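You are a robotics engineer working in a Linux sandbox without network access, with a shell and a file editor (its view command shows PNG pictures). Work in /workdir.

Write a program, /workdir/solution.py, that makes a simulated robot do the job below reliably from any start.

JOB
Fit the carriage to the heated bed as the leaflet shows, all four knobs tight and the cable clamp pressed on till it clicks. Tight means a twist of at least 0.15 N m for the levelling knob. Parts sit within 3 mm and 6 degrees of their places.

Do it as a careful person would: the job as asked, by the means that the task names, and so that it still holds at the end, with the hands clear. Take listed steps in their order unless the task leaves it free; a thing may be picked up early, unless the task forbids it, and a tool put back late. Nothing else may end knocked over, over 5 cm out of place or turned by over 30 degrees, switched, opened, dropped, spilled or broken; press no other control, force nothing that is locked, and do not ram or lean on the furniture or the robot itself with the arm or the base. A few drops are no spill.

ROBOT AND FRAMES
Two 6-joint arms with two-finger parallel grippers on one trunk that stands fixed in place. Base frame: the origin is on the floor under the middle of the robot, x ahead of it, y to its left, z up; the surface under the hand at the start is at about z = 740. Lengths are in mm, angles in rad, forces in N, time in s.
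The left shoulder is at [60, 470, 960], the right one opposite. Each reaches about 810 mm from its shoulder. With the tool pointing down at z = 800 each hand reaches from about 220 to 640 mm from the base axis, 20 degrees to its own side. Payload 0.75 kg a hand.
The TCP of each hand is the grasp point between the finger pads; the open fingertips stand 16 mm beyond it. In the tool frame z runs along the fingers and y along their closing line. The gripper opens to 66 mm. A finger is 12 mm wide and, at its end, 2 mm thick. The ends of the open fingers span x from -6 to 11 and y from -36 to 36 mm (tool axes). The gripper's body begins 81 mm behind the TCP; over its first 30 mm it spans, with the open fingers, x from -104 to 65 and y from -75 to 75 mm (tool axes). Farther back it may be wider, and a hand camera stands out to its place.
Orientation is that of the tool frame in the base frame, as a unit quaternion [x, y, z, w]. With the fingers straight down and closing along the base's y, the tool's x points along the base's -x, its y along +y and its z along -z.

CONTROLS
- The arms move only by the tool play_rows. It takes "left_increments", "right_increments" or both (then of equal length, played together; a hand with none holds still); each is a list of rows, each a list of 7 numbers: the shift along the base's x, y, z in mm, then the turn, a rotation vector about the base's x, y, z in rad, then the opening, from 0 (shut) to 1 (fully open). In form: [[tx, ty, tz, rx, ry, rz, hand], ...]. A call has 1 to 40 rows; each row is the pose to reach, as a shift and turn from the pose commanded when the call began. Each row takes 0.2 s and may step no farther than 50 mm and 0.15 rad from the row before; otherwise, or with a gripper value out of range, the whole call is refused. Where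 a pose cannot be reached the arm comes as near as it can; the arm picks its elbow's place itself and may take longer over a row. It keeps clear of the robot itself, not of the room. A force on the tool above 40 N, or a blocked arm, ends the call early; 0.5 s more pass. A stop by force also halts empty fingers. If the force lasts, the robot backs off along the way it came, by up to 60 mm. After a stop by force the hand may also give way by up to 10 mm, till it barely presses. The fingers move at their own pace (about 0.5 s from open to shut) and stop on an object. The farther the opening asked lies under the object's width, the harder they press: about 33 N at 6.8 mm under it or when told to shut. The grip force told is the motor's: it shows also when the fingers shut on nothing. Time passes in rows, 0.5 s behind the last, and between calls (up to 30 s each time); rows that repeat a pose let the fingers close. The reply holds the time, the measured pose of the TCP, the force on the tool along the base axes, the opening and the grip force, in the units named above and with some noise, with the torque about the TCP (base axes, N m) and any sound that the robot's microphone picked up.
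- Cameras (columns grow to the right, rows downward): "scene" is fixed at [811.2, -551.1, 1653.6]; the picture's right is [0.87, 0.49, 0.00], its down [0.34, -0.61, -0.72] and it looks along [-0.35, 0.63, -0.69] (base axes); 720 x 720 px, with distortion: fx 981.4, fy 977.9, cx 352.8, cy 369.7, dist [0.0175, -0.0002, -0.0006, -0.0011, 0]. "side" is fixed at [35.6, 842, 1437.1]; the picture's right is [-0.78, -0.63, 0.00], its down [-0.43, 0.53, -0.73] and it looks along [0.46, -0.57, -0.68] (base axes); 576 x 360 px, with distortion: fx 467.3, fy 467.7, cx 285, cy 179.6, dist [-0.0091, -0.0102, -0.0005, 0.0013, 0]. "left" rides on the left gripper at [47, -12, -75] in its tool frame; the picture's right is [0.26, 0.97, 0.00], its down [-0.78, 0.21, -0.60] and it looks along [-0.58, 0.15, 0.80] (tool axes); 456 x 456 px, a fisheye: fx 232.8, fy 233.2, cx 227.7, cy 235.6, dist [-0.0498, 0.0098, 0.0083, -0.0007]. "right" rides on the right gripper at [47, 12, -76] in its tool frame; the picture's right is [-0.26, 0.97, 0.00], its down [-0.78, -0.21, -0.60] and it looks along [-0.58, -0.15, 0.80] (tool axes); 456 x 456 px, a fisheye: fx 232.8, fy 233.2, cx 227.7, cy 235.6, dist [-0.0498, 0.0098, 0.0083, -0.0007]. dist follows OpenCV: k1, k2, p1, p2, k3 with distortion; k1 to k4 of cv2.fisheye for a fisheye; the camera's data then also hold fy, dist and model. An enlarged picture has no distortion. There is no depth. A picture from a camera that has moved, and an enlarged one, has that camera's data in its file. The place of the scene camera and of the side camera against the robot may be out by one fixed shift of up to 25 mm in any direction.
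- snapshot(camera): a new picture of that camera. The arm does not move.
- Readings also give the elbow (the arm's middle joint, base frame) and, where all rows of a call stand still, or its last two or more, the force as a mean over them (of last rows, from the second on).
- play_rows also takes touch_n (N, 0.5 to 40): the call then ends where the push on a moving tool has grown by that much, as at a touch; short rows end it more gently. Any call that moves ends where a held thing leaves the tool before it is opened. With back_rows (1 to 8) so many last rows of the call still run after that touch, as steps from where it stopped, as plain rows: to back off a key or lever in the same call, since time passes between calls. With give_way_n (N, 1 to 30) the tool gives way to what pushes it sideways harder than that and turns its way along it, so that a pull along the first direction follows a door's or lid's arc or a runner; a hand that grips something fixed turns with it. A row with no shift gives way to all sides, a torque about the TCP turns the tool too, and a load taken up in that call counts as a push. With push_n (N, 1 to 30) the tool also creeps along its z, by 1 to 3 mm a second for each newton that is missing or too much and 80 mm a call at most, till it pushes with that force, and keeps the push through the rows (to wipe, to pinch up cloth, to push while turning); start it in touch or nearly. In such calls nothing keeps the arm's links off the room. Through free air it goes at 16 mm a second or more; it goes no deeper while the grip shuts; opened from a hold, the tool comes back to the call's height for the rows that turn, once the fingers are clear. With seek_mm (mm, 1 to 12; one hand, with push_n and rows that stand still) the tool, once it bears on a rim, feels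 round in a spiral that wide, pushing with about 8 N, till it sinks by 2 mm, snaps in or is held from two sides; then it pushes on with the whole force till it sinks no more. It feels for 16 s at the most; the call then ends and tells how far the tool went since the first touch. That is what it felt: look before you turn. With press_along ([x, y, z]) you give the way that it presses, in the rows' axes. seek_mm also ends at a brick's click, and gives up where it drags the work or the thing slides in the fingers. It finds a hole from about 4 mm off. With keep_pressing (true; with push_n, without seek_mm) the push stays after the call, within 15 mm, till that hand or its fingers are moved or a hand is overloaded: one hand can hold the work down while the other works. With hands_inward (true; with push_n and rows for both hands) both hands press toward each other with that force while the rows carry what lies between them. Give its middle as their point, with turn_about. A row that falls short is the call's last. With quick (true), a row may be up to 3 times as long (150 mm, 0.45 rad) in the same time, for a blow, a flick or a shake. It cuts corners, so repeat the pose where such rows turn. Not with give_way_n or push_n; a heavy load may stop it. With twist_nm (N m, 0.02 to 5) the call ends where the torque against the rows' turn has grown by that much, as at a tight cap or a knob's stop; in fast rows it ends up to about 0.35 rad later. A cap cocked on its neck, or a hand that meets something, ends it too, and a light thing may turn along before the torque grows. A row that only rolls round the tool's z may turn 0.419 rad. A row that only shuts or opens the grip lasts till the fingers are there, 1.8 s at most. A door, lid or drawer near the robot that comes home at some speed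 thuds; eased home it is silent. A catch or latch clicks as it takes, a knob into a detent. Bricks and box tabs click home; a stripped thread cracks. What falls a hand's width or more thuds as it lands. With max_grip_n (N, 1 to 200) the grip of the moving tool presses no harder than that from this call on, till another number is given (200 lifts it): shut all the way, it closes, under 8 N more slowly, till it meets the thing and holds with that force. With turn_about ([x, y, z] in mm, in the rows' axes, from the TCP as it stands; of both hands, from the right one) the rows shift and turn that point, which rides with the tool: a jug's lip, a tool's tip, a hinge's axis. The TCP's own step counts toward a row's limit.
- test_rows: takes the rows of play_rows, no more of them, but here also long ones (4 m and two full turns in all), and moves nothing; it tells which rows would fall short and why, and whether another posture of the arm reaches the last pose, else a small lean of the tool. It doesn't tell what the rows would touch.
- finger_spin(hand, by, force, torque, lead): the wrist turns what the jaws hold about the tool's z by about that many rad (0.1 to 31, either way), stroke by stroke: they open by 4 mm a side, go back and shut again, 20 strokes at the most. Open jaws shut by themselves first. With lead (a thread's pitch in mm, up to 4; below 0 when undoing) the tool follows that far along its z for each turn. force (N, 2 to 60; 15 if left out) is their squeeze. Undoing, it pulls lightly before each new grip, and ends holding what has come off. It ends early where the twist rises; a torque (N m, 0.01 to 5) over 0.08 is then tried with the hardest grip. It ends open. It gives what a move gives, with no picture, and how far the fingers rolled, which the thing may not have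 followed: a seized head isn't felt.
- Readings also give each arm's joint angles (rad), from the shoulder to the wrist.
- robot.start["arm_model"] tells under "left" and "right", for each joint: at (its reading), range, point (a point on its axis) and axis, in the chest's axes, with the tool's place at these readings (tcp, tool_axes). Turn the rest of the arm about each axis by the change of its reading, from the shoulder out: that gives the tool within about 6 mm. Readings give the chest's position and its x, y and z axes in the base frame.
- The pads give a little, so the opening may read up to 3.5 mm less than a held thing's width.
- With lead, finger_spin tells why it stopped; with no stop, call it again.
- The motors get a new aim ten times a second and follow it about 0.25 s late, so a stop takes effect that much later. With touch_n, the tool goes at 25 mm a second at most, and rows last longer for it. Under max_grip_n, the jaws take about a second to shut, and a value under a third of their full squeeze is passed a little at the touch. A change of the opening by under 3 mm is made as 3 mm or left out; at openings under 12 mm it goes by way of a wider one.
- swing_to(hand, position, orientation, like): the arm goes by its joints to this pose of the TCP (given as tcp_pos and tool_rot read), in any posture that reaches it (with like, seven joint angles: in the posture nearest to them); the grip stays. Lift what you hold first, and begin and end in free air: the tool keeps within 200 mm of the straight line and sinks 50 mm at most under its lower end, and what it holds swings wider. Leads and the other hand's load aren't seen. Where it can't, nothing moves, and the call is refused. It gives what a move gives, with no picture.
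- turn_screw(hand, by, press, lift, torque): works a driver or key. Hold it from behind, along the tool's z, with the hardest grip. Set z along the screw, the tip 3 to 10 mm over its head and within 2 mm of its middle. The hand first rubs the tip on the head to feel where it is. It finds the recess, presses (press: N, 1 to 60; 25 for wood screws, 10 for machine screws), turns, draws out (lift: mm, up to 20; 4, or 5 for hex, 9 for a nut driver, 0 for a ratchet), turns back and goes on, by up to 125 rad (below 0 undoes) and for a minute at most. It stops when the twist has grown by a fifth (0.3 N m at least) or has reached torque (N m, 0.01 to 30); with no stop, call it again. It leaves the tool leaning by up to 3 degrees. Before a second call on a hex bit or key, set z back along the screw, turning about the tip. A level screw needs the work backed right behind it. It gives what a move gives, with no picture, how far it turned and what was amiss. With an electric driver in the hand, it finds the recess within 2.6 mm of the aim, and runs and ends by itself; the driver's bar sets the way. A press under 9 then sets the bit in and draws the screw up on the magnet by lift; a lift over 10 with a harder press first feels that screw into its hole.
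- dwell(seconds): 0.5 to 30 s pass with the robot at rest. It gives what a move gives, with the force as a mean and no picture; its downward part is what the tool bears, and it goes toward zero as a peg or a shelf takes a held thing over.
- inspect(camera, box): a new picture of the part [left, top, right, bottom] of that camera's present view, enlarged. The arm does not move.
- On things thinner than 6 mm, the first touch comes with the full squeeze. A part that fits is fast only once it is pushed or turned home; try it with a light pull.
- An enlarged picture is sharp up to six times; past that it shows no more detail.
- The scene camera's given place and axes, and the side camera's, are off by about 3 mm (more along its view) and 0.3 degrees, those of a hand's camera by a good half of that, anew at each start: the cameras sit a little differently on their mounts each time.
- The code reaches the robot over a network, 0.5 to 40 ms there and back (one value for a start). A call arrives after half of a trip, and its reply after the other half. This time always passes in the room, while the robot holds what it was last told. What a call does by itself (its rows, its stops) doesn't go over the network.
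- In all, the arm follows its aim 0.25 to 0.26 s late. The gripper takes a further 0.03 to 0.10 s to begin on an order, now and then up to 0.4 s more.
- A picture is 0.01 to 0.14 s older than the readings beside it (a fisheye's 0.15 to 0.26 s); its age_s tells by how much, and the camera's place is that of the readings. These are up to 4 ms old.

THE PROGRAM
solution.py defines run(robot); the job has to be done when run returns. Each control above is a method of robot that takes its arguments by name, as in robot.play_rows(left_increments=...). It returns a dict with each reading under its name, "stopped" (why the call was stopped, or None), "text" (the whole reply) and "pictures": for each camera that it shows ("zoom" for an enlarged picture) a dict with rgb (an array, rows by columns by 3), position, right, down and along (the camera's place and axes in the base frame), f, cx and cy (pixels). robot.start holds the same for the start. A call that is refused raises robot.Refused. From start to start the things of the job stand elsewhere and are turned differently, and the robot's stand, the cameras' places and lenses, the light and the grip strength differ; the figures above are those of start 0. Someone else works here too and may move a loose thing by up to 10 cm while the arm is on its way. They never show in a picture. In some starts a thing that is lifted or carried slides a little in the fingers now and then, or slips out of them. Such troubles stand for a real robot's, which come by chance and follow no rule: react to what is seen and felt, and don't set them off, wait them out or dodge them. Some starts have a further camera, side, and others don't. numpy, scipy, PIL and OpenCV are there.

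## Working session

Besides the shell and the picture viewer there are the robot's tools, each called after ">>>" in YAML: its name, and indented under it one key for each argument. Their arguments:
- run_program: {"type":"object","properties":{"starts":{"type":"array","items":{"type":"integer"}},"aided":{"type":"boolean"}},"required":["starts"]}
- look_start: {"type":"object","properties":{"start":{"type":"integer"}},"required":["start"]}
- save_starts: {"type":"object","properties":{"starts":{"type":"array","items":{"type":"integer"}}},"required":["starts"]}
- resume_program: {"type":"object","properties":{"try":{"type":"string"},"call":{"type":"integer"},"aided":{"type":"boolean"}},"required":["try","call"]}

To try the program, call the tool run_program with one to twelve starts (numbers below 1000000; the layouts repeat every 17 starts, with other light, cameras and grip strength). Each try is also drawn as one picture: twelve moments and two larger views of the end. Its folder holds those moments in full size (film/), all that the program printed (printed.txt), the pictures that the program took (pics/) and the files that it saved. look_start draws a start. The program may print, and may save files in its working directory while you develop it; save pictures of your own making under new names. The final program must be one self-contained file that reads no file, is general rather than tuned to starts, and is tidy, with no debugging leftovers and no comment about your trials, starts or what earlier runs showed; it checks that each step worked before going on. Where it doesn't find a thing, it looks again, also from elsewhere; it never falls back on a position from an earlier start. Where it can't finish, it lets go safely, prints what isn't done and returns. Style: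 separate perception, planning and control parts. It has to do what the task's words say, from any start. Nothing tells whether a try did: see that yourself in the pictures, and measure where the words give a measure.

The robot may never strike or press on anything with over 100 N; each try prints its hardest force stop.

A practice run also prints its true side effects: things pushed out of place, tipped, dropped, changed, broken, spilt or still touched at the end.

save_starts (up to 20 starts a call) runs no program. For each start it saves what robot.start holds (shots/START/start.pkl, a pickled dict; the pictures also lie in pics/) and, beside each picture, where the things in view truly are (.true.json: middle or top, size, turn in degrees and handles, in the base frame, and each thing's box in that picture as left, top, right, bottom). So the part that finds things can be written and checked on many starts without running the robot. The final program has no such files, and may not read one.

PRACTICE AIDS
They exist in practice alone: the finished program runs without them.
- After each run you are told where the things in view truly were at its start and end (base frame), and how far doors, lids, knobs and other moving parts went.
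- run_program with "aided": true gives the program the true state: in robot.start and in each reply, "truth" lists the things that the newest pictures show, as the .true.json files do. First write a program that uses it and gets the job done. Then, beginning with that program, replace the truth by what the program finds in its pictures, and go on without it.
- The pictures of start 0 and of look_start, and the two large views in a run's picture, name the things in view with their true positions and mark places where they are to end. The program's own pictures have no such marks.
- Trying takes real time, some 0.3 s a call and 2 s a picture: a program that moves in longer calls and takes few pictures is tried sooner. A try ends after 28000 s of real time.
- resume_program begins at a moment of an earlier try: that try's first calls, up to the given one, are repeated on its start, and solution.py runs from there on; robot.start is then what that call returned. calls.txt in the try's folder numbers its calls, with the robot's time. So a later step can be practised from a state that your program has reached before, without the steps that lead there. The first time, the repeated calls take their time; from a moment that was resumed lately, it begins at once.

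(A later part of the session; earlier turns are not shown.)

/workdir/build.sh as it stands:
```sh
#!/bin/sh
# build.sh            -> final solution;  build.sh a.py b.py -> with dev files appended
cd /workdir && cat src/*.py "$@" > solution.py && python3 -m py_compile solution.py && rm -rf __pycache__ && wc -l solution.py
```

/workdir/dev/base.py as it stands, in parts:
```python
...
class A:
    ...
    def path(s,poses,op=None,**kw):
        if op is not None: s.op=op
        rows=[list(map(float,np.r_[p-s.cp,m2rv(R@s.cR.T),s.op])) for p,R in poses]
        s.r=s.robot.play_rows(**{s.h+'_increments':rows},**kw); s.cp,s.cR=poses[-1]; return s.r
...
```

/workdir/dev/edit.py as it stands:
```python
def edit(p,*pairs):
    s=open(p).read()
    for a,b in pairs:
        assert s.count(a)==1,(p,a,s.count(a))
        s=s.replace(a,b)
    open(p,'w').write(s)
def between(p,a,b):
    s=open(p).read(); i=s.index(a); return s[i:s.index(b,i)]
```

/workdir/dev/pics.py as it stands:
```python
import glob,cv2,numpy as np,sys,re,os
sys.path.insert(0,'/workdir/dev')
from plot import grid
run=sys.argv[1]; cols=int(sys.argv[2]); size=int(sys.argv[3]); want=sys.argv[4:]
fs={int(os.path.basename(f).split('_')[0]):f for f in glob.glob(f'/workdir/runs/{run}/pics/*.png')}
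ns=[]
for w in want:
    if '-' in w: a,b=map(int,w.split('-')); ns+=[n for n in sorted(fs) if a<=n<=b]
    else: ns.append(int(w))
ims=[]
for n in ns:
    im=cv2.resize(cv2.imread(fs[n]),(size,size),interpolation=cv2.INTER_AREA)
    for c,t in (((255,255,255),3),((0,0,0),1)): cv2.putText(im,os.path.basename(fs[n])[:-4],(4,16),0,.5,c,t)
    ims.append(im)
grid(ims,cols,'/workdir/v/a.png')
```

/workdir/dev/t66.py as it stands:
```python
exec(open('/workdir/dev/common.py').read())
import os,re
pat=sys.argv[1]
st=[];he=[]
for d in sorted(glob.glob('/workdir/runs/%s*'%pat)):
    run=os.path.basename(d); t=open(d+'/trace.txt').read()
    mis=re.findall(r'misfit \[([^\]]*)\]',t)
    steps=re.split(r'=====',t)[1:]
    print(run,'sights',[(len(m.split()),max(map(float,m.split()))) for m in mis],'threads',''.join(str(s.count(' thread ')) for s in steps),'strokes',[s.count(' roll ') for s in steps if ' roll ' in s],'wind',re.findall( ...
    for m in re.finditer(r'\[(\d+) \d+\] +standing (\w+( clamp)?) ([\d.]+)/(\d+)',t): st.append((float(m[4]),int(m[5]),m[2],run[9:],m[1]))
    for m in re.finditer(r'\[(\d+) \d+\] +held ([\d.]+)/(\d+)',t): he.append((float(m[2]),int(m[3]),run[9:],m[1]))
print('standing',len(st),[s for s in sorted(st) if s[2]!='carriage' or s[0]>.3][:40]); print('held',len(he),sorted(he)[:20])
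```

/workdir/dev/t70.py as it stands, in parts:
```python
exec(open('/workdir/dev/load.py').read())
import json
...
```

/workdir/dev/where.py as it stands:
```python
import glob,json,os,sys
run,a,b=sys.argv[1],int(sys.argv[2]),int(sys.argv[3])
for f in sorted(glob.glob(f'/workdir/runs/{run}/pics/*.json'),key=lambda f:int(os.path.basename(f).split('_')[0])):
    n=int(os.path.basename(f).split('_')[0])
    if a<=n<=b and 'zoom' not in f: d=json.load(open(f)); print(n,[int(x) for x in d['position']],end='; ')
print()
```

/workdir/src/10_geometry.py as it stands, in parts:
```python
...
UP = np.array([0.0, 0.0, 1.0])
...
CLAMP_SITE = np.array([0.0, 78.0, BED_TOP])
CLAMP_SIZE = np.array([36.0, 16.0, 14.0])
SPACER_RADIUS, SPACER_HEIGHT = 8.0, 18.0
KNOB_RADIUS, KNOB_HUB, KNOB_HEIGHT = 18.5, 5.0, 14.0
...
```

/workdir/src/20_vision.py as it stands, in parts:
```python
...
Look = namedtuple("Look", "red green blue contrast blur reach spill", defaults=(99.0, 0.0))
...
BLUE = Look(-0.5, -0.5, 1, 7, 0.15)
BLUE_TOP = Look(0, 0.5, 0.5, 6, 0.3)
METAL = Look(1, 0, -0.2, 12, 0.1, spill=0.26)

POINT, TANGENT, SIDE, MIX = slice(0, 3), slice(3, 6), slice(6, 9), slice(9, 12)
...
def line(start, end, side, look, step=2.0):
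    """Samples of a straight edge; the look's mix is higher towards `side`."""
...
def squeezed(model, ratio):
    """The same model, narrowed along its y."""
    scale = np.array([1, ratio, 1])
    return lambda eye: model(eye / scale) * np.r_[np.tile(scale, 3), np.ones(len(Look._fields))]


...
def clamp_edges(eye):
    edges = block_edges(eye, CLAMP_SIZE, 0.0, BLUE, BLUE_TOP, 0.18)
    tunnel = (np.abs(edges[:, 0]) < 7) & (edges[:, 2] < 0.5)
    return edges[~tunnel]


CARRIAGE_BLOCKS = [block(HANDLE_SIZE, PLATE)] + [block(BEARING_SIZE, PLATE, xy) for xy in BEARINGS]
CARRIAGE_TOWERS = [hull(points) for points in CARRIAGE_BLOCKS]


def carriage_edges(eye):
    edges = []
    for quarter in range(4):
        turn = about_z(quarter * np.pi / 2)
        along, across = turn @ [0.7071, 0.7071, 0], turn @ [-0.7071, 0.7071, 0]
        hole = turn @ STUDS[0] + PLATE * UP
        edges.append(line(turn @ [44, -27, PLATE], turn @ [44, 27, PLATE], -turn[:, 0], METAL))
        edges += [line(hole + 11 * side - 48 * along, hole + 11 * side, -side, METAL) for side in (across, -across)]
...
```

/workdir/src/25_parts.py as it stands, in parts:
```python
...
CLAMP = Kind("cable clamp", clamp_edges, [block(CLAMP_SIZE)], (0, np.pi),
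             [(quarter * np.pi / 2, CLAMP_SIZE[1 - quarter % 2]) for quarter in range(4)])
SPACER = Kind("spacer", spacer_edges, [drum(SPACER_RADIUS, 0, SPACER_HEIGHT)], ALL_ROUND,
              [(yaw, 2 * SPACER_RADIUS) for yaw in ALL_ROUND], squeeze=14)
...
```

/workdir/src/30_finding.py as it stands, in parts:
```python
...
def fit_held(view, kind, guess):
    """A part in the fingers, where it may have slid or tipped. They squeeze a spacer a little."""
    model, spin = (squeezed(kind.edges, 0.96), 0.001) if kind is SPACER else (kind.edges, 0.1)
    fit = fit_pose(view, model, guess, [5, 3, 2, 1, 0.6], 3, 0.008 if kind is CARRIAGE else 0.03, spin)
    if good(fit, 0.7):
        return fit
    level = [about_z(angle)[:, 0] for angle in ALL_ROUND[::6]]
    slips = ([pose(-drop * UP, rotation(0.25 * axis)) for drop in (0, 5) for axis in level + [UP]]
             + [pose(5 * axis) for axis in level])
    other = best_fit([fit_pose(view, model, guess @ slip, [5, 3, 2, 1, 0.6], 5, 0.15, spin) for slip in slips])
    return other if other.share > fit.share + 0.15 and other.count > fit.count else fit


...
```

View /workdir/v/a.png

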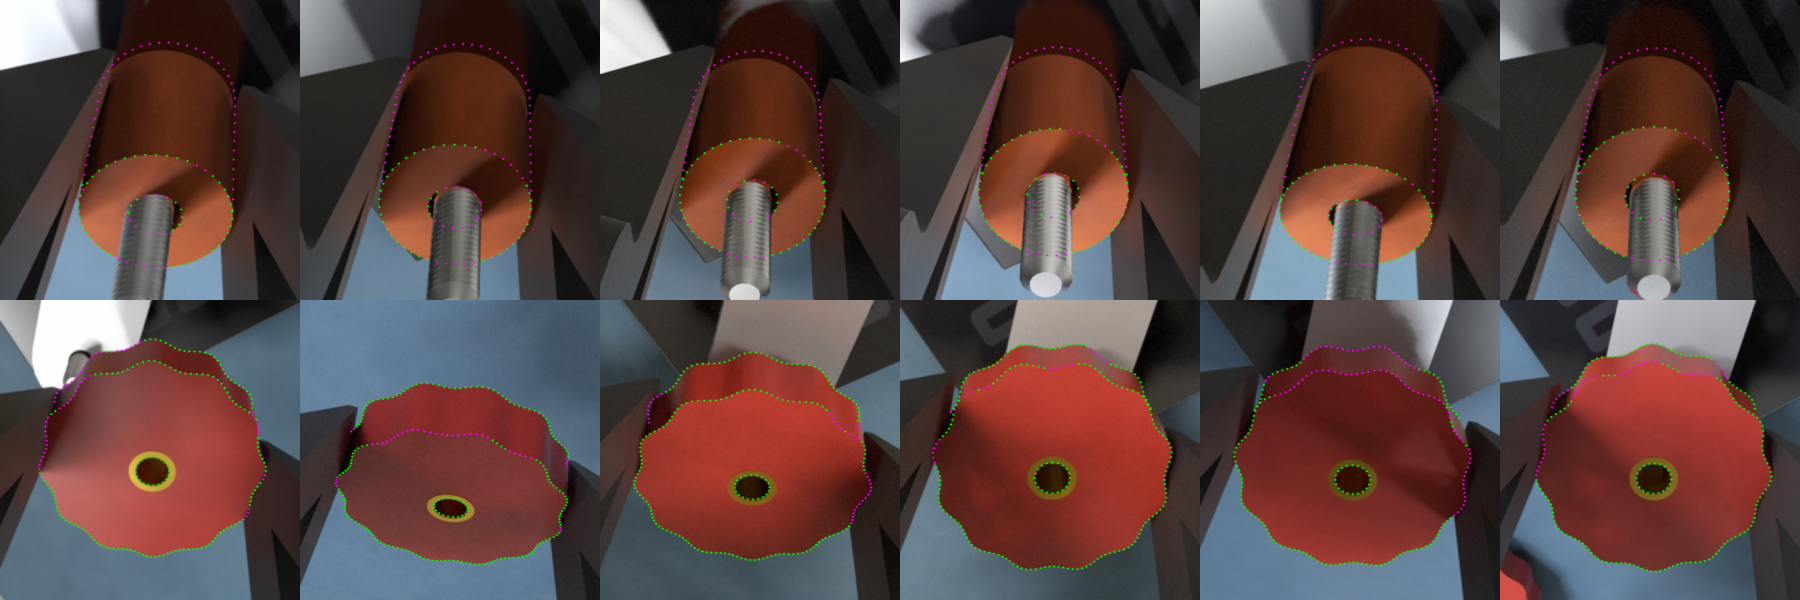

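```bash
cd /workdir && cat > /tmp/ed.py <<'E'
import sys; sys.path.insert(0,'/workdir/dev')
from edit import edit
edit('/workdir/src/20_vision.py',
('''BLUE_TOP = Look(0, 0.5, 0.5, 6, 0.3)
''','''BLUE_TOP = Look(0, 0.5, 0.5, 6, 0.3)
SEAM = Look(0, 0.5, 0.5, 5, 0.2)
'''),
('''    return edges[~tunnel]

''','''    return edges[~tunnel]


def seamed_clamp_edges(eye):
    """From near by the clamp's seam shows too, and must not be taken for its upper edge."""
    edges = [clamp_edges(eye)]
    for axis in (0, 1):
        if abs(eye[axis]) > CLAMP_SIZE[axis] / 2 + 5:
            middle = np.sign(eye[axis]) * np.eye(3)[axis] * CLAMP_SIZE / 2 + CLAMP_SEAM * UP
            half = np.eye(3)[1 - axis] * (CLAMP_SIZE / 2 - 1.5)
            edges.append(line(middle - half, middle + half, -UP, SEAM, 1.2))
    return np.vstack(edges)

'''))
edit('/workdir/src/10_geometry.py',('CLAMP_SIZE = np.array([36.0, 16.0, 14.0])\n','CLAMP_SIZE, CLAMP_SEAM = np.array([36.0, 16.0, 14.0]), 9.2\n'))
edit('/workdir/src/30_finding.py',
('''    model, spin = (squeezed(kind.edges, 0.96), 0.001) if kind is SPACER else (kind.edges, 0.1)
''','''    model = {SPACER: squeezed(spacer_edges, 0.96), CLAMP: seamed_clamp_edges}.get(kind, kind.edges)
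    spin = 0.001 if kind is SPACER else 0.1
'''))
E
python3 /tmp/ed.py && python3 dev/t70.py && for d in runs/03[1-9]* runs/04*; do [ -f $d/trace.txt ] && grep -H -E 'TROUBLE|  !.*(leav|left the|thud|force)' $d/trace.txt | cut -c6-200; done | head -60; for d in runs/039*; do cat $d/printed.txt; done
```

```text
0.8981481481481481 97 [541.75 288.07 795.89]
117 0.92/124 [-0.01  0.   -0.14 -0.29  1.18 -0.2 ] | from first 0.92/124 [-0.01  0.   -0.14 -0.29  1.18 -0.2 ]
131 0.92/124 [-0.2  -0.13  0.16 -0.97  1.47 -0.59] | from first 0.92/124 [-0.2  -0.1   0.16 -0.65  1.41 -0.41]
136 0.94/127 [ 0.02 -0.03 -0.36 -0.8   1.32 -0.37] | from first 0.93/125 [ 0.04  0.   -0.37 -0.59  1.25 -0.27]
147 0.97/131 [-0.13 -0.13 -0.09 -1.55  1.5  -0.55] | from first 0.97/131 [-0.11 -0.1  -0.12 -1.33  1.41 -0.47]
187 0.97/131 [-0.35 -0.25  0.35 -2.02  1.68 -0.82] | from first 0.96/130 [-0.33 -0.19  0.32 -1.34  1.56 -0.57]
194 0.96/129 [-0.17 -0.11 -0.12 -0.99  1.47 -0.47] | from first 0.94/127 [-0.15 -0.04 -0.15 -0.43  1.38 -0.27]
207 0.99/133 [-0.34 -0.17  0.1  -1.21  1.54 -0.5 ] | from first 0.99/133 [-0.31 -0.14  0.06 -0.97  1.4  -0.4 ]
240 0.98/132 [-0.35 -0.21  0.37 -1.14  1.63 -0.44] | from first 0.99/133 [-0.34 -0.17  0.36 -0.89  1.56 -0.36]
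031_start23/trace.txt:[564 645]  TROUBLE in land it lies askew in the fingers
031_start23/trace.txt:[668 757]  TROUBLE in land it lies askew in the fingers
032_start34/trace.txt:[119 199]    TROUBLE in pick it lies askew in the fingers
032_start37/trace.txt:[509 628]  TROUBLE in land it cannot be fitted as it is held
032_start37/trace.txt:[624 767] TROUBLE in carry_out it did not stay on
032_start37/trace.txt:[691 914]  TROUBLE in fetch none is to be seen
032_start37/trace.txt:[760 1062]  TROUBLE in fetch none is to be seen
033_start41/trace.txt:[96 189]    TROUBLE in calibrate the right arm sees too little of the bed
033_start41/trace.txt:[1037 1387]  TROUBLE in land the bed is not where it was seen
035_start48/trace.txt:[548 676]   ! play_rows {} stopped in row 6 (left hand): the held thing left the tool; the commanded pose is now the measured one None
035_start48/trace.txt:[549 676]   TROUBLE in pick the arm was stopped on its way
035_start48/trace.txt:[998 1250]  TROUBLE in land the bed is not where it was seen
035_start49/trace.txt:[240 332]    TROUBLE in close_on the fingers did not take it
035_start49/trace.txt:[572 718]  TROUBLE in land the bed is not where it was seen
035_start67/trace.txt:[346 400]  TROUBLE in land it cannot be fitted as it is held
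036_start47/trace.txt:[481 585]   TROUBLE in land the arm was stopped on its way
037_start47/trace.txt:[481 587]   TROUBLE in land the arm was stopped on its way
038_start47/trace.txt:[488 597]   TROUBLE in land the arm was stopped on its way
040_start57/trace.txt:[575 672]  TROUBLE in land it cannot be fitted as it is held
040_start60/trace.txt:[471 546]  TROUBLE in land it cannot be fitted as it is held
040_start60/trace.txt:[537 630]  TROUBLE in land it cannot be fitted as it is held
040_start60/trace.txt:[599 711]  TROUBLE in land it cannot be fitted as it is held
040_start60/trace.txt:[659 790]  TROUBLE in land it cannot be fitted as it is held
040_start60/trace.txt:[720 870]  TROUBLE in land it cannot be fitted as it is held
040_start60/trace.txt:[782 951]  TROUBLE in land it cannot be fitted as it is held
040_start62/trace.txt:[748 921]  TROUBLE in land the bed is not where it was seen
040_start65/trace.txt:[283 384]  TROUBLE in land it cannot be fitted as it is held
spacer: it cannot be fitted as it is held
The carriage is fitted.
spacer: it cannot be fitted as it is held
spacer: the bed is not where it was seen
The carriage is fitted.
spacer: it cannot be fitted as it is held
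The carriage is fitted.
The carriage is fitted.
cable clamp: the fingers did not take it
carriage: the arm was stopped on its way
The carriage is fitted.
```

```bash
cd /workdir && for p in 032 033 035 040; do python3 dev/t66.py $p | grep threads | sed -E 's/sights.*threads/threads/' | cut -c1-170; done
```

```text
032_start34 threads 01121121 strokes [] wind [] press ['12'] near 2
032_start36 threads 1111112 strokes [] wind [] press ['16'] near 6
032_start37 threads 11111100 strokes [] wind [] press ['20'] near 1
032_start38 threads 1131121 strokes [] wind [] press ['16'] near 1
033_start41 threads 011111111102 strokes [9, 8, 9, 8] wind [] press ['12'] near 2
033_start43 threads 1111131111 strokes [9, 8, 9, 8] wind [] press ['20'] near 1
033_start44 threads 1111111111 strokes [9, 8, 9, 8] wind [] press ['16'] near 2
033_start45 threads 1121121111 strokes [9, 8, 9, 8] wind [] press ['16'] near 1
035_start47 threads 1111111111 strokes [8, 7, 8, 7] wind ['0.31', '0.24', '0.28', '0.30'] press ['12'] near 1
035_start48 threads 111120211111 strokes [8, 7, 8, 8] wind ['0.29', '0.38', '0.29', '0.27'] press ['16'] near 1
035_start49 threads 101111011111 strokes [8, 7, 8, 7] wind ['0.31', '0.31', '0.31', '0.28'] press ['20'] near 1
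035_start67 threads 11301221111 strokes [8, 7, 8, 7] wind ['0.30', '0.36', '0.27', '0.28'] press ['16'] near 0
040_start56 threads 1211111111 strokes [8, 7, 8, 7] wind ['0.33', '0.29', '0.31', '0.28'] press ['16'] near 1
040_start57 threads 11111111111 strokes [8, 7, 8, 7] wind ['0.30', '0.28', '0.34', '0.33'] press ['20'] near 1
040_start58 threads 1111111111 strokes [8, 7, 8, 8] wind ['0.38', '0.28', '0.35', '0.30'] press ['16'] near 1
040_start59 threads 1111111111 strokes [8, 7, 8, 7] wind ['0.30', '0.28', '0.31', '0.29'] press ['20'] near 1
040_start60 threads 11111000000 strokes [] wind [] press ['16'] near 1
040_start61 threads 1111111111 strokes [8, 7, 8, 7] wind ['0.36', '0.28', '0.27', '0.30'] press ['20'] near 2
040_start62 threads 11111110111 strokes [8, 7, 8, 7] wind ['0.28', '0.30', '0.32', '0.32'] press ['16'] near 1
040_start63 threads 1111111111 strokes [8, 8, 8, 7] wind ['0.29', '0.33', '0.27', '0.29'] press ['16'] near 0
040_start64 threads 1111111111 strokes [8, 7, 8, 7] wind ['0.36', '0.33', '0.28', '0.34'] press ['12'] near 1
040_start65 threads 11111211111 strokes [8, 7, 8, 7] wind ['0.30', '0.32', '0.27', '0.33'] press ['12'] near 1
040_start66 threads 1121111121 strokes [8, 7, 8, 7] wind ['0.27', '0.28', '0.30', '0.27'] press ['16'] near 1
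040_start84 threads 1141111111 strokes [8, 7, 8, 7] wind ['0.27', '0.30', '0.28', '0.31'] press ['12'] near 0
```

```bash
cd /workdir && ./build.sh && cp solution.py dev/versions/v3.py && md5sum solution.py && diff dev/versions/v2.py solution.py; awk 'length>120' solution.py | wc -l; grep -n -E 'truth|pickle|open\(' solution.py
```

```text
1781 solution.py
4510248cb95c9f28914876c620289a3d  solution.py
36c36
< CLAMP_SIZE = np.array([36.0, 16.0, 14.0])
---
> CLAMP_SIZE, CLAMP_SEAM = np.array([36.0, 16.0, 14.0]), 9.2
281a282
> SEAM = Look(0, 0.5, 0.5, 5, 0.2)
371a373,383
> def seamed_clamp_edges(eye):
>     """From near by the clamp's seam shows too, and must not be taken for its upper edge."""
>     edges = [clamp_edges(eye)]
>     for axis in (0, 1):
>         if abs(eye[axis]) > CLAMP_SIZE[axis] / 2 + 5:
>             middle = np.sign(eye[axis]) * np.eye(3)[axis] * CLAMP_SIZE / 2 + CLAMP_SEAM * UP
>             half = np.eye(3)[1 - axis] * (CLAMP_SIZE / 2 - 1.5)
>             edges.append(line(middle - half, middle + half, -UP, SEAM, 1.2))
>     return np.vstack(edges)
> 
> 
717c729,730
<     model, spin = (squeezed(kind.edges, 0.96), 0.001) if kind is SPACER else (kind.edges, 0.1)
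---
>     model = {SPACER: squeezed(spacer_edges, 0.96), CLAMP: seamed_clamp_edges}.get(kind, kind.edges)
>     spin = 0.001 if kind is SPACER else 0.1
0
```

>>> run_program:
  starts: [119,120,121,122,123,124,125,126,127,128,129,130]

```text
start 119: the program ran to its end; ended at 1561 s after 1273 calls; force stops 0; side effects: none; picture: runs/044_start119/film.png
truly, at the start (base frame, mm): heated bed middle [503.0, 302.0, 758.0], turned -94.0 degrees; bed carriage middle [386.0, 532.0, 752.0], turned -99.0 degrees; silicone spacer middle [313.0, 166.0, 749.0], turned -112.0 degrees; silicone spacer middle [434.0, -3.0, 749.0], turned -124.0 degrees; silicone spacer middle [320.0, 82.0, 749.0], turned -88.0 degrees; silicone spacer middle [449.0, -89.0, 749.0], turned -85.0 degrees; cable clamp middle [488.0, -34.0, 747.0], turned -107.0 degrees; levelling knob middle [412.0, 145.0, 747.0], turned -99.0 degrees; levelling knob middle [445.0, 56.0, 747.0], turned -111.0 degrees; levelling knob middle [580.0, 148.0, 747.0], turned -74.0 degrees; levelling knob middle [564.0, 17.0, 747.0], turned -63.0 degrees; leaflet middle [739.0, 163.0, 873.0], turned -93.0 degrees; terminal block middle [370.0, -280.0, 750.0], turned -90.0 degrees
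truly, at the end (base frame, mm): heated bed middle [502.0, 304.0, 758.0], turned -95.0 degrees; bed carriage middle [488.0, 306.0, 773.0], turned -95.0 degrees; silicone spacer middle [554.0, 228.0, 752.0], turned -163.0 degrees; silicone spacer middle [424.0, 383.0, 752.0], turned 62.0 degrees; silicone spacer middle [567.0, 371.0, 752.0], turned -56.0 degrees; silicone spacer middle [411.0, 240.0, 752.0], turned 134.0 degrees; cable clamp middle [566.0, 299.0, 750.0], turned -95.0 degrees; levelling knob middle [423.0, 384.0, 772.0], turned 25.0 degrees; levelling knob middle [567.0, 371.0, 772.0], turned 80.0 degrees; levelling knob middle [554.0, 227.0, 772.0], turned -145.0 degrees; levelling knob middle [410.0, 240.0, 772.0], turned 165.0 degrees; plug-in relay middle [370.0, -390.0, 751.0], turned -90.0 degrees; plug-in relay middle [370.0, -335.0, 751.0], turned -90.0 degrees; terminal block middle [370.0, -280.0, 750.0], turned -90.0 degrees; main board middle [490.0, -370.0, 752.0], turned -90.0 degrees; controller casing middle [490.0, -530.0, 769.0], turned -90.0 degrees
The carriage is fitted.

start 120: the program ran to its end; ended at 1346 s after 855 calls; force stops 0; side effects: none; picture: runs/044_start120/film.png
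truly, at the start (base frame, mm): heated bed middle [516.0, 291.0, 758.0], turned -94.0 degrees; bed carriage middle [383.0, 510.0, 752.0], turned -76.0 degrees; silicone spacer middle [317.0, 120.0, 749.0], turned -86.0 degrees; silicone spacer middle [304.0, 82.0, 749.0], turned -76.0 degrees; silicone spacer middle [427.0, -25.0, 749.0], turned -109.0 degrees; silicone spacer middle [351.0, -54.0, 749.0], turned -126.0 degrees; cable clamp middle [546.0, -42.0, 747.0], turned -104.0 degrees; levelling knob middle [409.0, 117.0, 747.0], turned -73.0 degrees; levelling knob middle [347.0, 168.0, 747.0], turned -75.0 degrees; levelling knob middle [489.0, 123.0, 747.0], turned -99.0 degrees; levelling knob middle [589.0, 141.0, 747.0], turned -68.0 degrees; terminal block middle [370.0, -280.0, 750.0], turned -90.0 degrees; leaflet middle [803.0, 314.0, 873.0], turned -77.0 degrees; plug-in relay middle [370.0, -335.0, 751.0], turned -90.0 degrees
truly, at the end (base frame, mm): heated bed middle [516.0, 290.0, 758.0], turned -94.0 degrees; bed carriage middle [383.0, 510.0, 752.0], turned -76.0 degrees; silicone spacer middle [568.0, 214.0, 752.0], turned -162.0 degrees; silicone spacer middle [437.0, 369.0, 752.0], turned 110.0 degrees; silicone spacer middle [580.0, 357.0, 752.0], turned 18.0 degrees; silicone spacer middle [338.0, 240.0, 747.0], turned 99.0 degrees; cable clamp middle [580.0, 285.0, 750.0], turned -95.0 degrees; levelling knob middle [409.0, 117.0, 747.0], turned -73.0 degrees; levelling knob middle [347.0, 168.0, 747.0], turned -75.0 degrees; levelling knob middle [489.0, 123.0, 747.0], turned -99.0 degrees; levelling knob middle [589.0, 141.0, 747.0], turned -68.0 degrees; plug-in relay middle [370.0, -390.0, 751.0], turned -90.0 degrees; plug-in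 relay middle [370.0, -335.0, 751.0], turned -90.0 degrees; terminal block middle [370.0, -280.0, 750.0], turned -90.0 degrees; controller casing middle [490.0, -530.0, 769.0], turned -90.0 degrees; main board middle [490.0, -370.0, 752.0], turned -90.0 degrees
spacer: it lies askew in the fingers
spacer: none is to be seen
spacer: none is to be seen
spacer: none is to be seen
spacer: none is to be seen
spacer: none is to be seen
Stopped: the spacer could not be fitted
Not done: spacer not fitted, carriage not fitted, knob not fitted, knob not fitted, knob not fitted, knob not fitted

start 121: the program ran to its end; ended at 1518 s after 1243 calls; force stops 0; side effects: none; picture: runs/044_start121/film.png
truly, at the start (base frame, mm): heated bed middle [410.0, 269.0, 758.0], turned -92.0 degrees; bed carriage middle [421.0, 550.0, 752.0], turned -75.0 degrees; silicone spacer middle [341.0, 150.0, 749.0], turned -68.0 degrees; silicone spacer middle [353.0, 63.0, 749.0], turned -104.0 degrees; silicone spacer middle [309.0, 3.0, 749.0], turned -120.0 degrees; silicone spacer middle [459.0, -66.0, 749.0], turned -113.0 degrees; cable clamp middle [554.0, -46.0, 747.0], turned -123.0 degrees; levelling knob middle [413.0, 95.0, 747.0], turned -101.0 degrees; levelling knob middle [422.0, 15.0, 747.0], turned -81.0 degrees; levelling knob middle [577.0, 227.0, 747.0], turned -90.0 degrees; levelling knob middle [518.0, 79.0, 747.0], turned -77.0 degrees; terminal block middle [370.0, -280.0, 750.0], turned -90.0 degrees; leaflet middle [750.0, 186.0, 873.0], turned -81.0 degrees; plug-in relay middle [370.0, -335.0, 751.0], turned -90.0 degrees
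truly, at the end (base frame, mm): heated bed middle [407.0, 271.0, 758.0], turned -95.0 degrees; bed carriage middle [394.0, 272.0, 773.0], turned -95.0 degrees; silicone spacer middle [460.0, 194.0, 752.0], turned -116.0 degrees; silicone spacer middle [328.0, 349.0, 752.0], turned 63.0 degrees; silicone spacer middle [471.0, 338.0, 752.0], turned 146.0 degrees; silicone spacer middle [316.0, 206.0, 752.0], turned 153.0 degrees; cable clamp middle [472.0, 265.0, 750.0], turned -95.0 degrees; levelling knob middle [328.0, 349.0, 772.0], turned 14.0 degrees; levelling knob middle [316.0, 206.0, 772.0], turned 44.0 degrees; levelling knob middle [460.0, 194.0, 772.0], turned -164.0 degrees; levelling knob middle [472.0, 337.0, 772.0], turned 11.0 degrees; plug-in relay middle [370.0, -390.0, 751.0], turned -90.0 degrees; plug-in relay middle [370.0, -335.0, 751.0], turned -90.0 degrees; terminal block middle [370.0, -280.0, 750.0], turned -90.0 degrees; main board middle [490.0, -370.0, 752.0], turned -90.0 degrees; controller casing middle [490.0, -530.0, 769.0], turned -90.0 degrees
The carriage is fitted.

start 122: the program ran to its end; ended at 1583 s after 1217 calls; force stops 0; side effects: none; picture: runs/044_start122/film.png
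truly, at the start (base frame, mm): heated bed middle [470.0, 287.0, 758.0], turned -89.0 degrees; bed carriage middle [452.0, 516.0, 752.0], turned -127.0 degrees; silicone spacer middle [467.0, 120.0, 749.0], turned -54.0 degrees; silicone spacer middle [387.0, 44.0, 749.0], turned -123.0 degrees; silicone spacer middle [367.0, -11.0, 749.0], turned -107.0 degrees; silicone spacer middle [371.0, -87.0, 749.0], turned -106.0 degrees; cable clamp middle [459.0, -89.0, 747.0], turned -71.0 degrees; levelling knob middle [411.0, 119.0, 747.0], turned -103.0 degrees; levelling knob middle [446.0, 32.0, 747.0], turned -94.0 degrees; levelling knob middle [533.0, 123.0, 747.0], turned -61.0 degrees; levelling knob middle [576.0, 36.0, 747.0], turned -70.0 degrees; leaflet middle [736.0, 351.0, 873.0], turned -98.0 degrees; terminal block middle [370.0, -280.0, 750.0], turned -90.0 degrees; plug-in relay middle [370.0, -335.0, 751.0], turned -90.0 degrees
truly, at the end (base frame, mm): heated bed middle [460.0, 288.0, 758.0], turned -92.0 degrees; bed carriage middle [446.0, 288.0, 773.0], turned -92.0 degrees; silicone spacer middle [517.0, 214.0, 752.0], turned -115.0 degrees; silicone spacer middle [378.0, 363.0, 752.0], turned 51.0 degrees; silicone spacer middle [521.0, 358.0, 752.0], turned 155.0 degrees; silicone spacer middle [373.0, 220.0, 752.0], turned 175.0 degrees; cable clamp middle [525.0, 286.0, 750.0], turned -92.0 degrees; levelling knob middle [378.0, 363.0, 772.0], turned 22.0 degrees; levelling knob middle [372.0, 219.0, 772.0], turned 58.0 degrees; levelling knob middle [516.0, 214.0, 772.0], turned 54.0 degrees; levelling knob middle [522.0, 358.0, 772.0], turned -26.0 degrees; plug-in relay middle [370.0, -390.0, 751.0], turned -90.0 degrees; plug-in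 relay middle [370.0, -335.0, 751.0], turned -90.0 degrees; terminal block middle [370.0, -280.0, 750.0], turned -90.0 degrees; controller casing middle [490.0, -530.0, 769.0], turned -90.0 degrees; main board middle [490.0, -370.0, 752.0], turned -90.0 degrees
cable clamp: the fingers did not take it
The carriage is fitted.

start 123: the program ran to its end; ended at 1444 s after 1112 calls; force stops 0; side effects: none; picture: runs/044_start123/film.png
truly, at the start (base frame, mm): heated bed middle [456.0, 311.0, 758.0], turned -88.0 degrees; bed carriage middle [420.0, 532.0, 752.0], turned -95.0 degrees; silicone spacer middle [342.0, 135.0, 749.0], turned -110.0 degrees; silicone spacer middle [386.0, 85.0, 749.0], turned -102.0 degrees; silicone spacer middle [314.0, 52.0, 749.0], turned -105.0 degrees; silicone spacer middle [379.0, -49.0, 749.0], turned -78.0 degrees; cable clamp middle [463.0, -22.0, 747.0], turned -76.0 degrees; levelling knob middle [438.0, 138.0, 747.0], turned -92.0 degrees; levelling knob middle [457.0, 63.0, 747.0], turned -87.0 degrees; levelling knob middle [531.0, 146.0, 747.0], turned -114.0 degrees; levelling knob middle [526.0, 42.0, 747.0], turned -91.0 degrees; terminal block middle [370.0, -280.0, 750.0], turned -90.0 degrees; plug-in relay middle [370.0, -335.0, 751.0], turned -90.0 degrees
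truly, at the end (base frame, mm): heated bed middle [449.0, 316.0, 758.0], turned -89.0 degrees; bed carriage middle [436.0, 315.0, 773.0], turned -89.0 degrees; silicone spacer middle [362.0, 385.0, 752.0], turned 68.0 degrees; silicone spacer middle [509.0, 244.0, 752.0], turned -152.0 degrees; silicone spacer middle [506.0, 389.0, 752.0], turned 160.0 degrees; silicone spacer middle [365.0, 242.0, 752.0], turned -158.0 degrees; cable clamp middle [514.0, 317.0, 750.0], turned -89.0 degrees; levelling knob middle [362.0, 386.0, 772.0], turned 21.0 degrees; levelling knob middle [506.0, 389.0, 772.0], turned 135.0 degrees; levelling knob middle [509.0, 245.0, 772.0], turned 174.0 degrees; levelling knob middle [365.0, 242.0, 772.0], turned 117.0 degrees; plug-in relay middle [370.0, -390.0, 751.0], turned -90.0 degrees; plug-in relay middle [370.0, -335.0, 751.0], turned -90.0 degrees; terminal block middle [370.0, -280.0, 750.0], turned -90.0 degrees; main board middle [490.0, -370.0, 752.0], turned -90.0 degrees; controller casing middle [490.0, -530.0, 769.0], turned -90.0 degrees
The carriage is fitted.

start 124: the program ran to its end; ended at 1394 s after 1051 calls; force stops 0; side effects: none; picture: runs/044_start124/film.png
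truly, at the start (base frame, mm): heated bed middle [443.0, 281.0, 758.0], turned -92.0 degrees; bed carriage middle [427.0, 555.0, 752.0], turned -91.0 degrees; silicone spacer middle [334.0, 125.0, 749.0], turned -115.0 degrees; silicone spacer middle [336.0, 70.0, 749.0], turned -125.0 degrees; silicone spacer middle [402.0, -9.0, 749.0], turned -102.0 degrees; silicone spacer middle [303.0, 6.0, 749.0], turned -80.0 degrees; cable clamp middle [444.0, -44.0, 747.0], turned -107.0 degrees; levelling knob middle [423.0, 143.0, 747.0], turned -82.0 degrees; levelling knob middle [426.0, 55.0, 747.0], turned -57.0 degrees; levelling knob middle [595.0, 231.0, 747.0], turned -110.0 degrees; levelling knob middle [511.0, 135.0, 747.0], turned -85.0 degrees; leaflet middle [752.0, 155.0, 873.0], turned -93.0 degrees; terminal block middle [370.0, -280.0, 750.0], turned -90.0 degrees; plug-in relay middle [370.0, -335.0, 751.0], turned -90.0 degrees
truly, at the end (base frame, mm): heated bed middle [438.0, 282.0, 758.0], turned -92.0 degrees; bed carriage middle [425.0, 282.0, 773.0], turned -92.0 degrees; silicone spacer middle [494.0, 208.0, 752.0], turned -157.0 degrees; silicone spacer middle [356.0, 358.0, 752.0], turned 52.0 degrees; silicone spacer middle [500.0, 352.0, 752.0], turned 23.0 degrees; silicone spacer middle [350.0, 215.0, 752.0], turned 112.0 degrees; cable clamp middle [503.0, 280.0, 750.0], turned -92.0 degrees; levelling knob middle [356.0, 358.0, 772.0], turned 40.0 degrees; levelling knob middle [350.0, 214.0, 772.0], turned 65.0 degrees; levelling knob middle [500.0, 352.0, 772.0], turned 72.0 degrees; levelling knob middle [494.0, 208.0, 772.0], turned 36.0 degrees; plug-in relay middle [370.0, -390.0, 751.0], turned -90.0 degrees; plug-in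 relay middle [370.0, -335.0, 751.0], turned -90.0 degrees; terminal block middle [370.0, -280.0, 750.0], turned -90.0 degrees; main board middle [490.0, -370.0, 752.0], turned -90.0 degrees; controller casing middle [490.0, -530.0, 769.0], turned -90.0 degrees
The carriage is fitted.

start 125: the program ran to its end; ended at 1532 s after 1268 calls; force stops 0; side effects: none; picture: runs/044_start125/film.png
truly, at the start (base frame, mm): heated bed middle [474.0, 298.0, 758.0], turned -82.0 degrees; bed carriage middle [491.0, 553.0, 752.0], turned -81.0 degrees; silicone spacer middle [396.0, 85.0, 749.0], turned -70.0 degrees; silicone spacer middle [291.0, 104.0, 749.0], turned -95.0 degrees; silicone spacer middle [446.0, 34.0, 749.0], turned -82.0 degrees; silicone spacer middle [329.0, -11.0, 749.0], turned -71.0 degrees; cable clamp middle [475.0, -76.0, 747.0], turned -78.0 degrees; levelling knob middle [357.0, 157.0, 747.0], turned -78.0 degrees; levelling knob middle [432.0, 139.0, 747.0], turned -121.0 degrees; levelling knob middle [584.0, 101.0, 747.0], turned -85.0 degrees; levelling knob middle [512.0, 26.0, 747.0], turned -88.0 degrees; terminal block middle [370.0, -280.0, 750.0], turned -90.0 degrees; plug-in relay middle [370.0, -335.0, 751.0], turned -90.0 degrees; plug-in relay middle [370.0, -390.0, 751.0], turned -90.0 degrees; main board middle [490.0, -370.0, 752.0], turned -90.0 degrees; leaflet middle [741.0, 235.0, 873.0], turned -96.0 degrees
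truly, at the end (base frame, mm): heated bed middle [465.0, 301.0, 758.0], turned -85.0 degrees; bed carriage middle [452.0, 300.0, 773.0], turned -85.0 degrees; silicone spacer middle [530.0, 235.0, 752.0], turned -108.0 degrees; silicone spacer middle [374.0, 365.0, 752.0], turned 54.0 degrees; silicone spacer middle [517.0, 378.0, 752.0], turned -150.0 degrees; silicone spacer middle [387.0, 221.0, 752.0], turned 116.0 degrees; cable clamp middle [530.0, 307.0, 750.0], turned -85.0 degrees; levelling knob middle [374.0, 365.0, 772.0], turned 47.0 degrees; levelling knob middle [517.0, 378.0, 772.0], turned 56.0 degrees; levelling knob middle [530.0, 235.0, 772.0], turned -118.0 degrees; levelling knob middle [387.0, 222.0, 772.0], turned 158.0 degrees; plug-in relay middle [370.0, -390.0, 751.0], turned -90.0 degrees; terminal block middle [370.0, -280.0, 750.0], turned -90.0 degrees; main board middle [490.0, -370.0, 752.0], turned -90.0 degrees; controller casing middle [490.0, -530.0, 769.0], turned -90.0 degrees
The carriage is fitted.

start 126: the program ran to its end; ended at 1488 s after 1164 calls; force stops 0; side effects: none; picture: runs/044_start126/film.png
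truly, at the start (base frame, mm): heated bed middle [422.0, 272.0, 758.0], turned -86.0 degrees; bed carriage middle [390.0, 538.0, 752.0], turned -114.0 degrees; silicone spacer middle [386.0, 110.0, 749.0], turned -86.0 degrees; silicone spacer middle [340.0, 91.0, 749.0], turned -78.0 degrees; silicone spacer middle [445.0, -37.0, 749.0], turned -69.0 degrees; silicone spacer middle [307.0, -59.0, 749.0], turned -102.0 degrees; cable clamp middle [542.0, -39.0, 747.0], turned -60.0 degrees; levelling knob middle [434.0, 122.0, 747.0], turned -78.0 degrees; levelling knob middle [434.0, 44.0, 747.0], turned -78.0 degrees; levelling knob middle [551.0, 103.0, 747.0], turned -79.0 degrees; levelling knob middle [494.0, 28.0, 747.0], turned -87.0 degrees; terminal block middle [370.0, -280.0, 750.0], turned -90.0 degrees; leaflet middle [732.0, 183.0, 873.0], turned -80.0 degrees; plug-in relay middle [370.0, -335.0, 751.0], turned -90.0 degrees; plug-in relay middle [370.0, -390.0, 751.0], turned -90.0 degrees; main board middle [490.0, -370.0, 752.0], turned -90.0 degrees
truly, at the end (base frame, mm): heated bed middle [415.0, 279.0, 758.0], turned -89.0 degrees; bed carriage middle [402.0, 279.0, 773.0], turned -89.0 degrees; silicone spacer middle [475.0, 207.0, 752.0], turned -133.0 degrees; silicone spacer middle [329.0, 350.0, 752.0], turned 79.0 degrees; silicone spacer middle [472.0, 351.0, 752.0], turned 24.0 degrees; silicone spacer middle [332.0, 205.0, 752.0], turned 116.0 degrees; cable clamp middle [480.0, 280.0, 750.0], turned -89.0 degrees; levelling knob middle [475.0, 208.0, 772.0], turned 40.0 degrees; levelling knob middle [329.0, 349.0, 772.0], turned 44.0 degrees; levelling knob middle [473.0, 352.0, 772.0], turned -23.0 degrees; levelling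 knob middle [331.0, 205.0, 772.0], turned 144.0 degrees; plug-in relay middle [370.0, -390.0, 751.0], turned -90.0 degrees; plug-in relay middle [370.0, -335.0, 751.0], turned -90.0 degrees; terminal block middle [370.0, -280.0, 750.0], turned -90.0 degrees; main board middle [490.0, -370.0, 752.0], turned -90.0 degrees; controller casing middle [490.0, -530.0, 769.0], turned -90.0 degrees
The carriage is fitted.

start 127: the program ran to its end; ended at 1391 s after 1086 calls; force stops 0; side effects: none; picture: runs/044_start127/film.png
truly, at the start (base frame, mm): heated bed middle [480.0, 286.0, 758.0], turned -109.0 degrees; bed carriage middle [480.0, 548.0, 752.0], turned -125.0 degrees; silicone spacer middle [310.0, 183.0, 749.0], turned -118.0 degrees; silicone spacer middle [492.0, 103.0, 749.0], turned -87.0 degrees; silicone spacer middle [308.0, 38.0, 749.0], turned -109.0 degrees; silicone spacer middle [345.0, 37.0, 749.0], turned -99.0 degrees; cable clamp middle [523.0, -73.0, 747.0], turned -63.0 degrees; levelling knob middle [424.0, 106.0, 747.0], turned -84.0 degrees; levelling knob middle [450.0, 43.0, 747.0], turned -99.0 degrees; levelling knob middle [585.0, 121.0, 747.0], turned -66.0 degrees; levelling knob middle [525.0, 24.0, 747.0], turned -92.0 degrees; leaflet middle [777.0, 333.0, 873.0], turned -106.0 degrees; terminal block middle [370.0, -280.0, 750.0], turned -90.0 degrees; plug-in relay middle [370.0, -335.0, 751.0], turned -90.0 degrees
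truly, at the end (base frame, mm): heated bed middle [473.0, 288.0, 758.0], turned -111.0 degrees; bed carriage middle [461.0, 292.0, 773.0], turned -111.0 degrees; silicone spacer middle [420.0, 386.0, 752.0], turned 46.0 degrees; silicone spacer middle [503.0, 200.0, 752.0], turned -133.0 degrees; silicone spacer middle [369.0, 251.0, 752.0], turned 47.0 degrees; silicone spacer middle [554.0, 334.0, 752.0], turned 136.0 degrees; cable clamp middle [534.0, 265.0, 750.0], turned -110.0 degrees; levelling knob middle [419.0, 386.0, 772.0], turned 50.0 degrees; levelling knob middle [554.0, 335.0, 772.0], turned 74.0 degrees; levelling knob middle [503.0, 200.0, 772.0], turned -127.0 degrees; levelling knob middle [368.0, 251.0, 772.0], turned 125.0 degrees; plug-in relay middle [370.0, -390.0, 751.0], turned -90.0 degrees; plug-in relay middle [370.0, -335.0, 751.0], turned -90.0 degrees; terminal block middle [370.0, -280.0, 750.0], turned -90.0 degrees; main board middle [490.0, -370.0, 752.0], turned -90.0 degrees; controller casing middle [490.0, -530.0, 769.0], turned -90.0 degrees
The carriage is fitted.

start 128: the program ran to its end; ended at 1341 s after 1011 calls; force stops 0; side effects: none; picture: runs/044_start128/film.png
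truly, at the start (base frame, mm): heated bed middle [421.0, 270.0, 758.0], turned -96.0 degrees; bed carriage middle [425.0, 541.0, 752.0], turned -73.0 degrees; silicone spacer middle [314.0, 137.0, 749.0], turned -69.0 degrees; silicone spacer middle [314.0, 91.0, 749.0], turned -64.0 degrees; silicone spacer middle [421.0, -15.0, 749.0], turned -75.0 degrees; silicone spacer middle [383.0, 67.0, 749.0], turned -61.0 degrees; cable clamp middle [514.0, 29.0, 747.0], turned -110.0 degrees; levelling knob middle [424.0, 116.0, 747.0], turned -76.0 degrees; levelling knob middle [437.0, 59.0, 747.0], turned -89.0 degrees; levelling knob middle [500.0, 119.0, 747.0], turned -94.0 degrees; levelling knob middle [562.0, 115.0, 747.0], turned -110.0 degrees; terminal block middle [370.0, -280.0, 750.0], turned -90.0 degrees; plug-in relay middle [370.0, -335.0, 751.0], turned -90.0 degrees; plug-in relay middle [370.0, -390.0, 751.0], turned -90.0 degrees; main board middle [490.0, -370.0, 752.0], turned -90.0 degrees
truly, at the end (base frame, mm): heated bed middle [413.0, 273.0, 758.0], turned -99.0 degrees; bed carriage middle [401.0, 274.0, 773.0], turned -99.0 degrees; silicone spacer middle [340.0, 357.0, 752.0], turned 107.0 degrees; silicone spacer middle [482.0, 335.0, 752.0], turned -167.0 degrees; silicone spacer middle [318.0, 214.0, 752.0], turned -167.0 degrees; silicone spacer middle [461.0, 192.0, 752.0], turned -115.0 degrees; cable clamp middle [477.0, 263.0, 750.0], turned -98.0 degrees; levelling knob middle [340.0, 357.0, 772.0], turned 53.0 degrees; levelling knob middle [318.0, 215.0, 772.0], turned 57.0 degrees; levelling knob middle [460.0, 193.0, 772.0], turned -165.0 degrees; levelling knob middle [482.0, 335.0, 772.0], turned -62.0 degrees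; plug-in relay middle [370.0, -390.0, 751.0], turned -90.0 degrees; plug-in relay middle [370.0, -335.0, 751.0], turned -90.0 degrees; terminal block middle [370.0, -280.0, 750.0], turned -90.0 degrees; main board middle [490.0, -370.0, 752.0], turned -90.0 degrees; controller casing middle [490.0, -530.0, 769.0], turned -90.0 degrees
The carriage is fitted.

start 129: the program ran to its end; ended at 1374 s after 1081 calls; force stops 0; side effects: none; picture: runs/044_start129/film.png
truly, at the start (base frame, mm): heated bed middle [413.0, 277.0, 758.0], turned -88.0 degrees; bed carriage middle [376.0, 536.0, 752.0], turned -95.0 degrees; silicone spacer middle [339.0, 129.0, 749.0], turned -60.0 degrees; silicone spacer middle [309.0, 39.0, 749.0], turned -115.0 degrees; silicone spacer middle [395.0, 2.0, 749.0], turned -74.0 degrees; silicone spacer middle [369.0, 91.0, 749.0], turned -108.0 degrees; cable clamp middle [515.0, -19.0, 747.0], turned -106.0 degrees; levelling knob middle [432.0, 105.0, 747.0], turned -93.0 degrees; levelling knob middle [452.0, 36.0, 747.0], turned -81.0 degrees; levelling knob middle [590.0, 237.0, 747.0], turned -71.0 degrees; levelling knob middle [604.0, 72.0, 747.0], turned -54.0 degrees; terminal block middle [370.0, -280.0, 750.0], turned -90.0 degrees; plug-in relay middle [370.0, -335.0, 751.0], turned -90.0 degrees
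truly, at the end (base frame, mm): heated bed middle [407.0, 280.0, 758.0], turned -89.0 degrees; bed carriage middle [393.0, 280.0, 773.0], turned -89.0 degrees; silicone spacer middle [467.0, 209.0, 752.0], turned -112.0 degrees; silicone spacer middle [464.0, 353.0, 752.0], turned 157.0 degrees; silicone spacer middle [323.0, 207.0, 752.0], turned 113.0 degrees; silicone spacer middle [321.0, 350.0, 752.0], turned 53.0 degrees; cable clamp middle [471.0, 281.0, 750.0], turned -88.0 degrees; levelling knob middle [467.0, 209.0, 772.0], turned 26.0 degrees; levelling knob middle [464.0, 353.0, 772.0], turned 113.0 degrees; levelling knob middle [320.0, 350.0, 772.0], turned 50.0 degrees; levelling knob middle [323.0, 206.0, 772.0], turned 169.0 degrees; plug-in relay middle [370.0, -390.0, 751.0], turned -90.0 degrees; plug-in relay middle [370.0, -335.0, 751.0], turned -90.0 degrees; terminal block middle [370.0, -280.0, 750.0], turned -90.0 degrees; main board middle [490.0, -370.0, 752.0], turned -90.0 degrees; controller casing middle [490.0, -530.0, 769.0], turned -90.0 degrees
The carriage is fitted.

start 130: the program ran to its end; ended at 1533 s after 1187 calls; force stops 0; side effects: none; picture: runs/044_start130/film.png
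truly, at the start (base frame, mm): heated bed middle [416.0, 296.0, 758.0], turned -101.0 degrees; bed carriage middle [398.0, 541.0, 752.0], turned -102.0 degrees; silicone spacer middle [497.0, 68.0, 749.0], turned -92.0 degrees; silicone spacer middle [352.0, 57.0, 749.0], turned -83.0 degrees; silicone spacer middle [418.0, 7.0, 749.0], turned -113.0 degrees; silicone spacer middle [291.0, -67.0, 749.0], turned -77.0 degrees; cable clamp middle [593.0, -49.0, 747.0], turned -125.0 degrees; levelling knob middle [433.0, 110.0, 747.0], turned -76.0 degrees; levelling knob middle [421.0, 53.0, 747.0], turned -88.0 degrees; levelling knob middle [628.0, 143.0, 747.0], turned -74.0 degrees; levelling knob middle [552.0, 118.0, 747.0], turned -86.0 degrees; terminal block middle [370.0, -280.0, 750.0], turned -90.0 degrees; plug-in relay middle [370.0, -335.0, 751.0], turned -90.0 degrees; plug-in relay middle [370.0, -390.0, 751.0], turned -90.0 degrees; main board middle [490.0, -370.0, 752.0], turned -90.0 degrees
truly, at the end (base frame, mm): heated bed middle [404.0, 300.0, 758.0], turned -102.0 degrees; bed carriage middle [391.0, 303.0, 773.0], turned -103.0 degrees; silicone spacer middle [447.0, 216.0, 752.0], turned -141.0 degrees; silicone spacer middle [337.0, 389.0, 752.0], turned 97.0 degrees; silicone spacer middle [478.0, 357.0, 752.0], turned 12.0 degrees; silicone spacer middle [306.0, 248.0, 752.0], turned 144.0 degrees; cable clamp middle [468.0, 286.0, 750.0], turned -102.0 degrees; levelling knob middle [446.0, 217.0, 772.0], turned -107.0 degrees; levelling knob middle [306.0, 248.0, 772.0], turned 54.0 degrees; levelling knob middle [477.0, 358.0, 772.0], turned -38.0 degrees; levelling knob middle [337.0, 388.0, 772.0], turned 49.0 degrees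; plug-in relay middle [370.0, -390.0, 751.0], turned -90.0 degrees; plug-in relay middle [370.0, -335.0, 751.0], turned -90.0 degrees; terminal block middle [370.0, -280.0, 750.0], turned -90.0 degrees; main board middle [490.0, -370.0, 752.0], turned -90.0 degrees; controller casing middle [490.0, -530.0, 769.0], turned -90.0 degrees
The carriage is fitted.
```

```bash
cd /workdir; python3 dev/where.py 044_start120 380 600; ls runs/044_start120/pics | grep png | sort -n | awk -F_ '$1>=380 && $1<=600' | tr '\n' ' '
```

```text
386 [483, 344, 885]; 415 [481, 345, 838]; 420 [479, 344, 890]; 426 [400, 34, 879]; 442 [549, 312, 901]; 452 [547, 311, 874]; 480 [544, 311, 831]; 486 [545, 310, 881]; 490 [302, -25, 885]; 510 [461, 273, 889]; 518 [460, 273, 878]; 567 [379, 272, 1048]; 571 [322, 470, 1026]; 575 [367, 160, 987]; 578 [275, 55, 1025]; 582 [297, 75, 978]; 585 [425, 71, 976]; 591 [454, 352, 992]; 595 [281, 254, 1027]; 599 [451, 437, 994]; 
385_zoom.png 386_left.png 414_zoom.png 415_left.png 420_left.png 421_zoom.png 426_left.png 427_zoom.png 438_zoom.png 441_zoom.png 442_left.png 451_zoom.png 452_left.png 479_zoom.png 480_left.png 486_left.png 487_zoom.png 490_left.png 491_zoom.png 492_zoom.png 504_zoom.png 509_zoom.png 510_left.png 517_zoom.png 518_left.png 549_zoom.png 567_left.png 571_left.png 572_zoom.png 575_left.png 578_left.png 579_zoom.png 582_left.png 585_left.png 586_zoom.png 591_left.png 592_zoom.png 595_left.png 596_zoom.png 599_left.png 
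```

```bash
cd /workdir && python3 dev/pics.py 044_start120 4 400 490 492 504 509 510 517 518 549 567 571 572 575; sed -n '515,570p' runs/044_start120/calls.txt | awk '{print $4}' | uniq -c | tr '\n' ';'
```

```text
      3 play_rows;      1 swing_to;      3 play_rows;      1 dwell;      1 snapshot;      1 play_rows;      1 dwell;      1 snapshot;      1 inspect;      1 play_rows;      1 dwell;      1 snapshot;      1 play_rows;      1 dwell;      1 snapshot;      1 inspect;      1 play_rows;      1 dwell;      1 snapshot;      1 play_rows;      1 dwell;      1 snapshot;      1 inspect;      2 play_rows;      1 dwell;      1 snapshot;      1 inspect;      1 play_rows;      1 dwell;      1 snapshot;      1 inspect;      1 play_rows;      1 dwell;      1 snapshot;      1 play_rows;      1 dwell;      1 snapshot;      1 play_rows;      1 dwell;      1 snapshot;      1 inspect;      1 play_rows;      1 dwell;      1 snapshot;      1 play_rows;      1 dwell;      1 snapshot;      1 inspect;      1 play_rows;      1 dwell;      1 snapshot;
```

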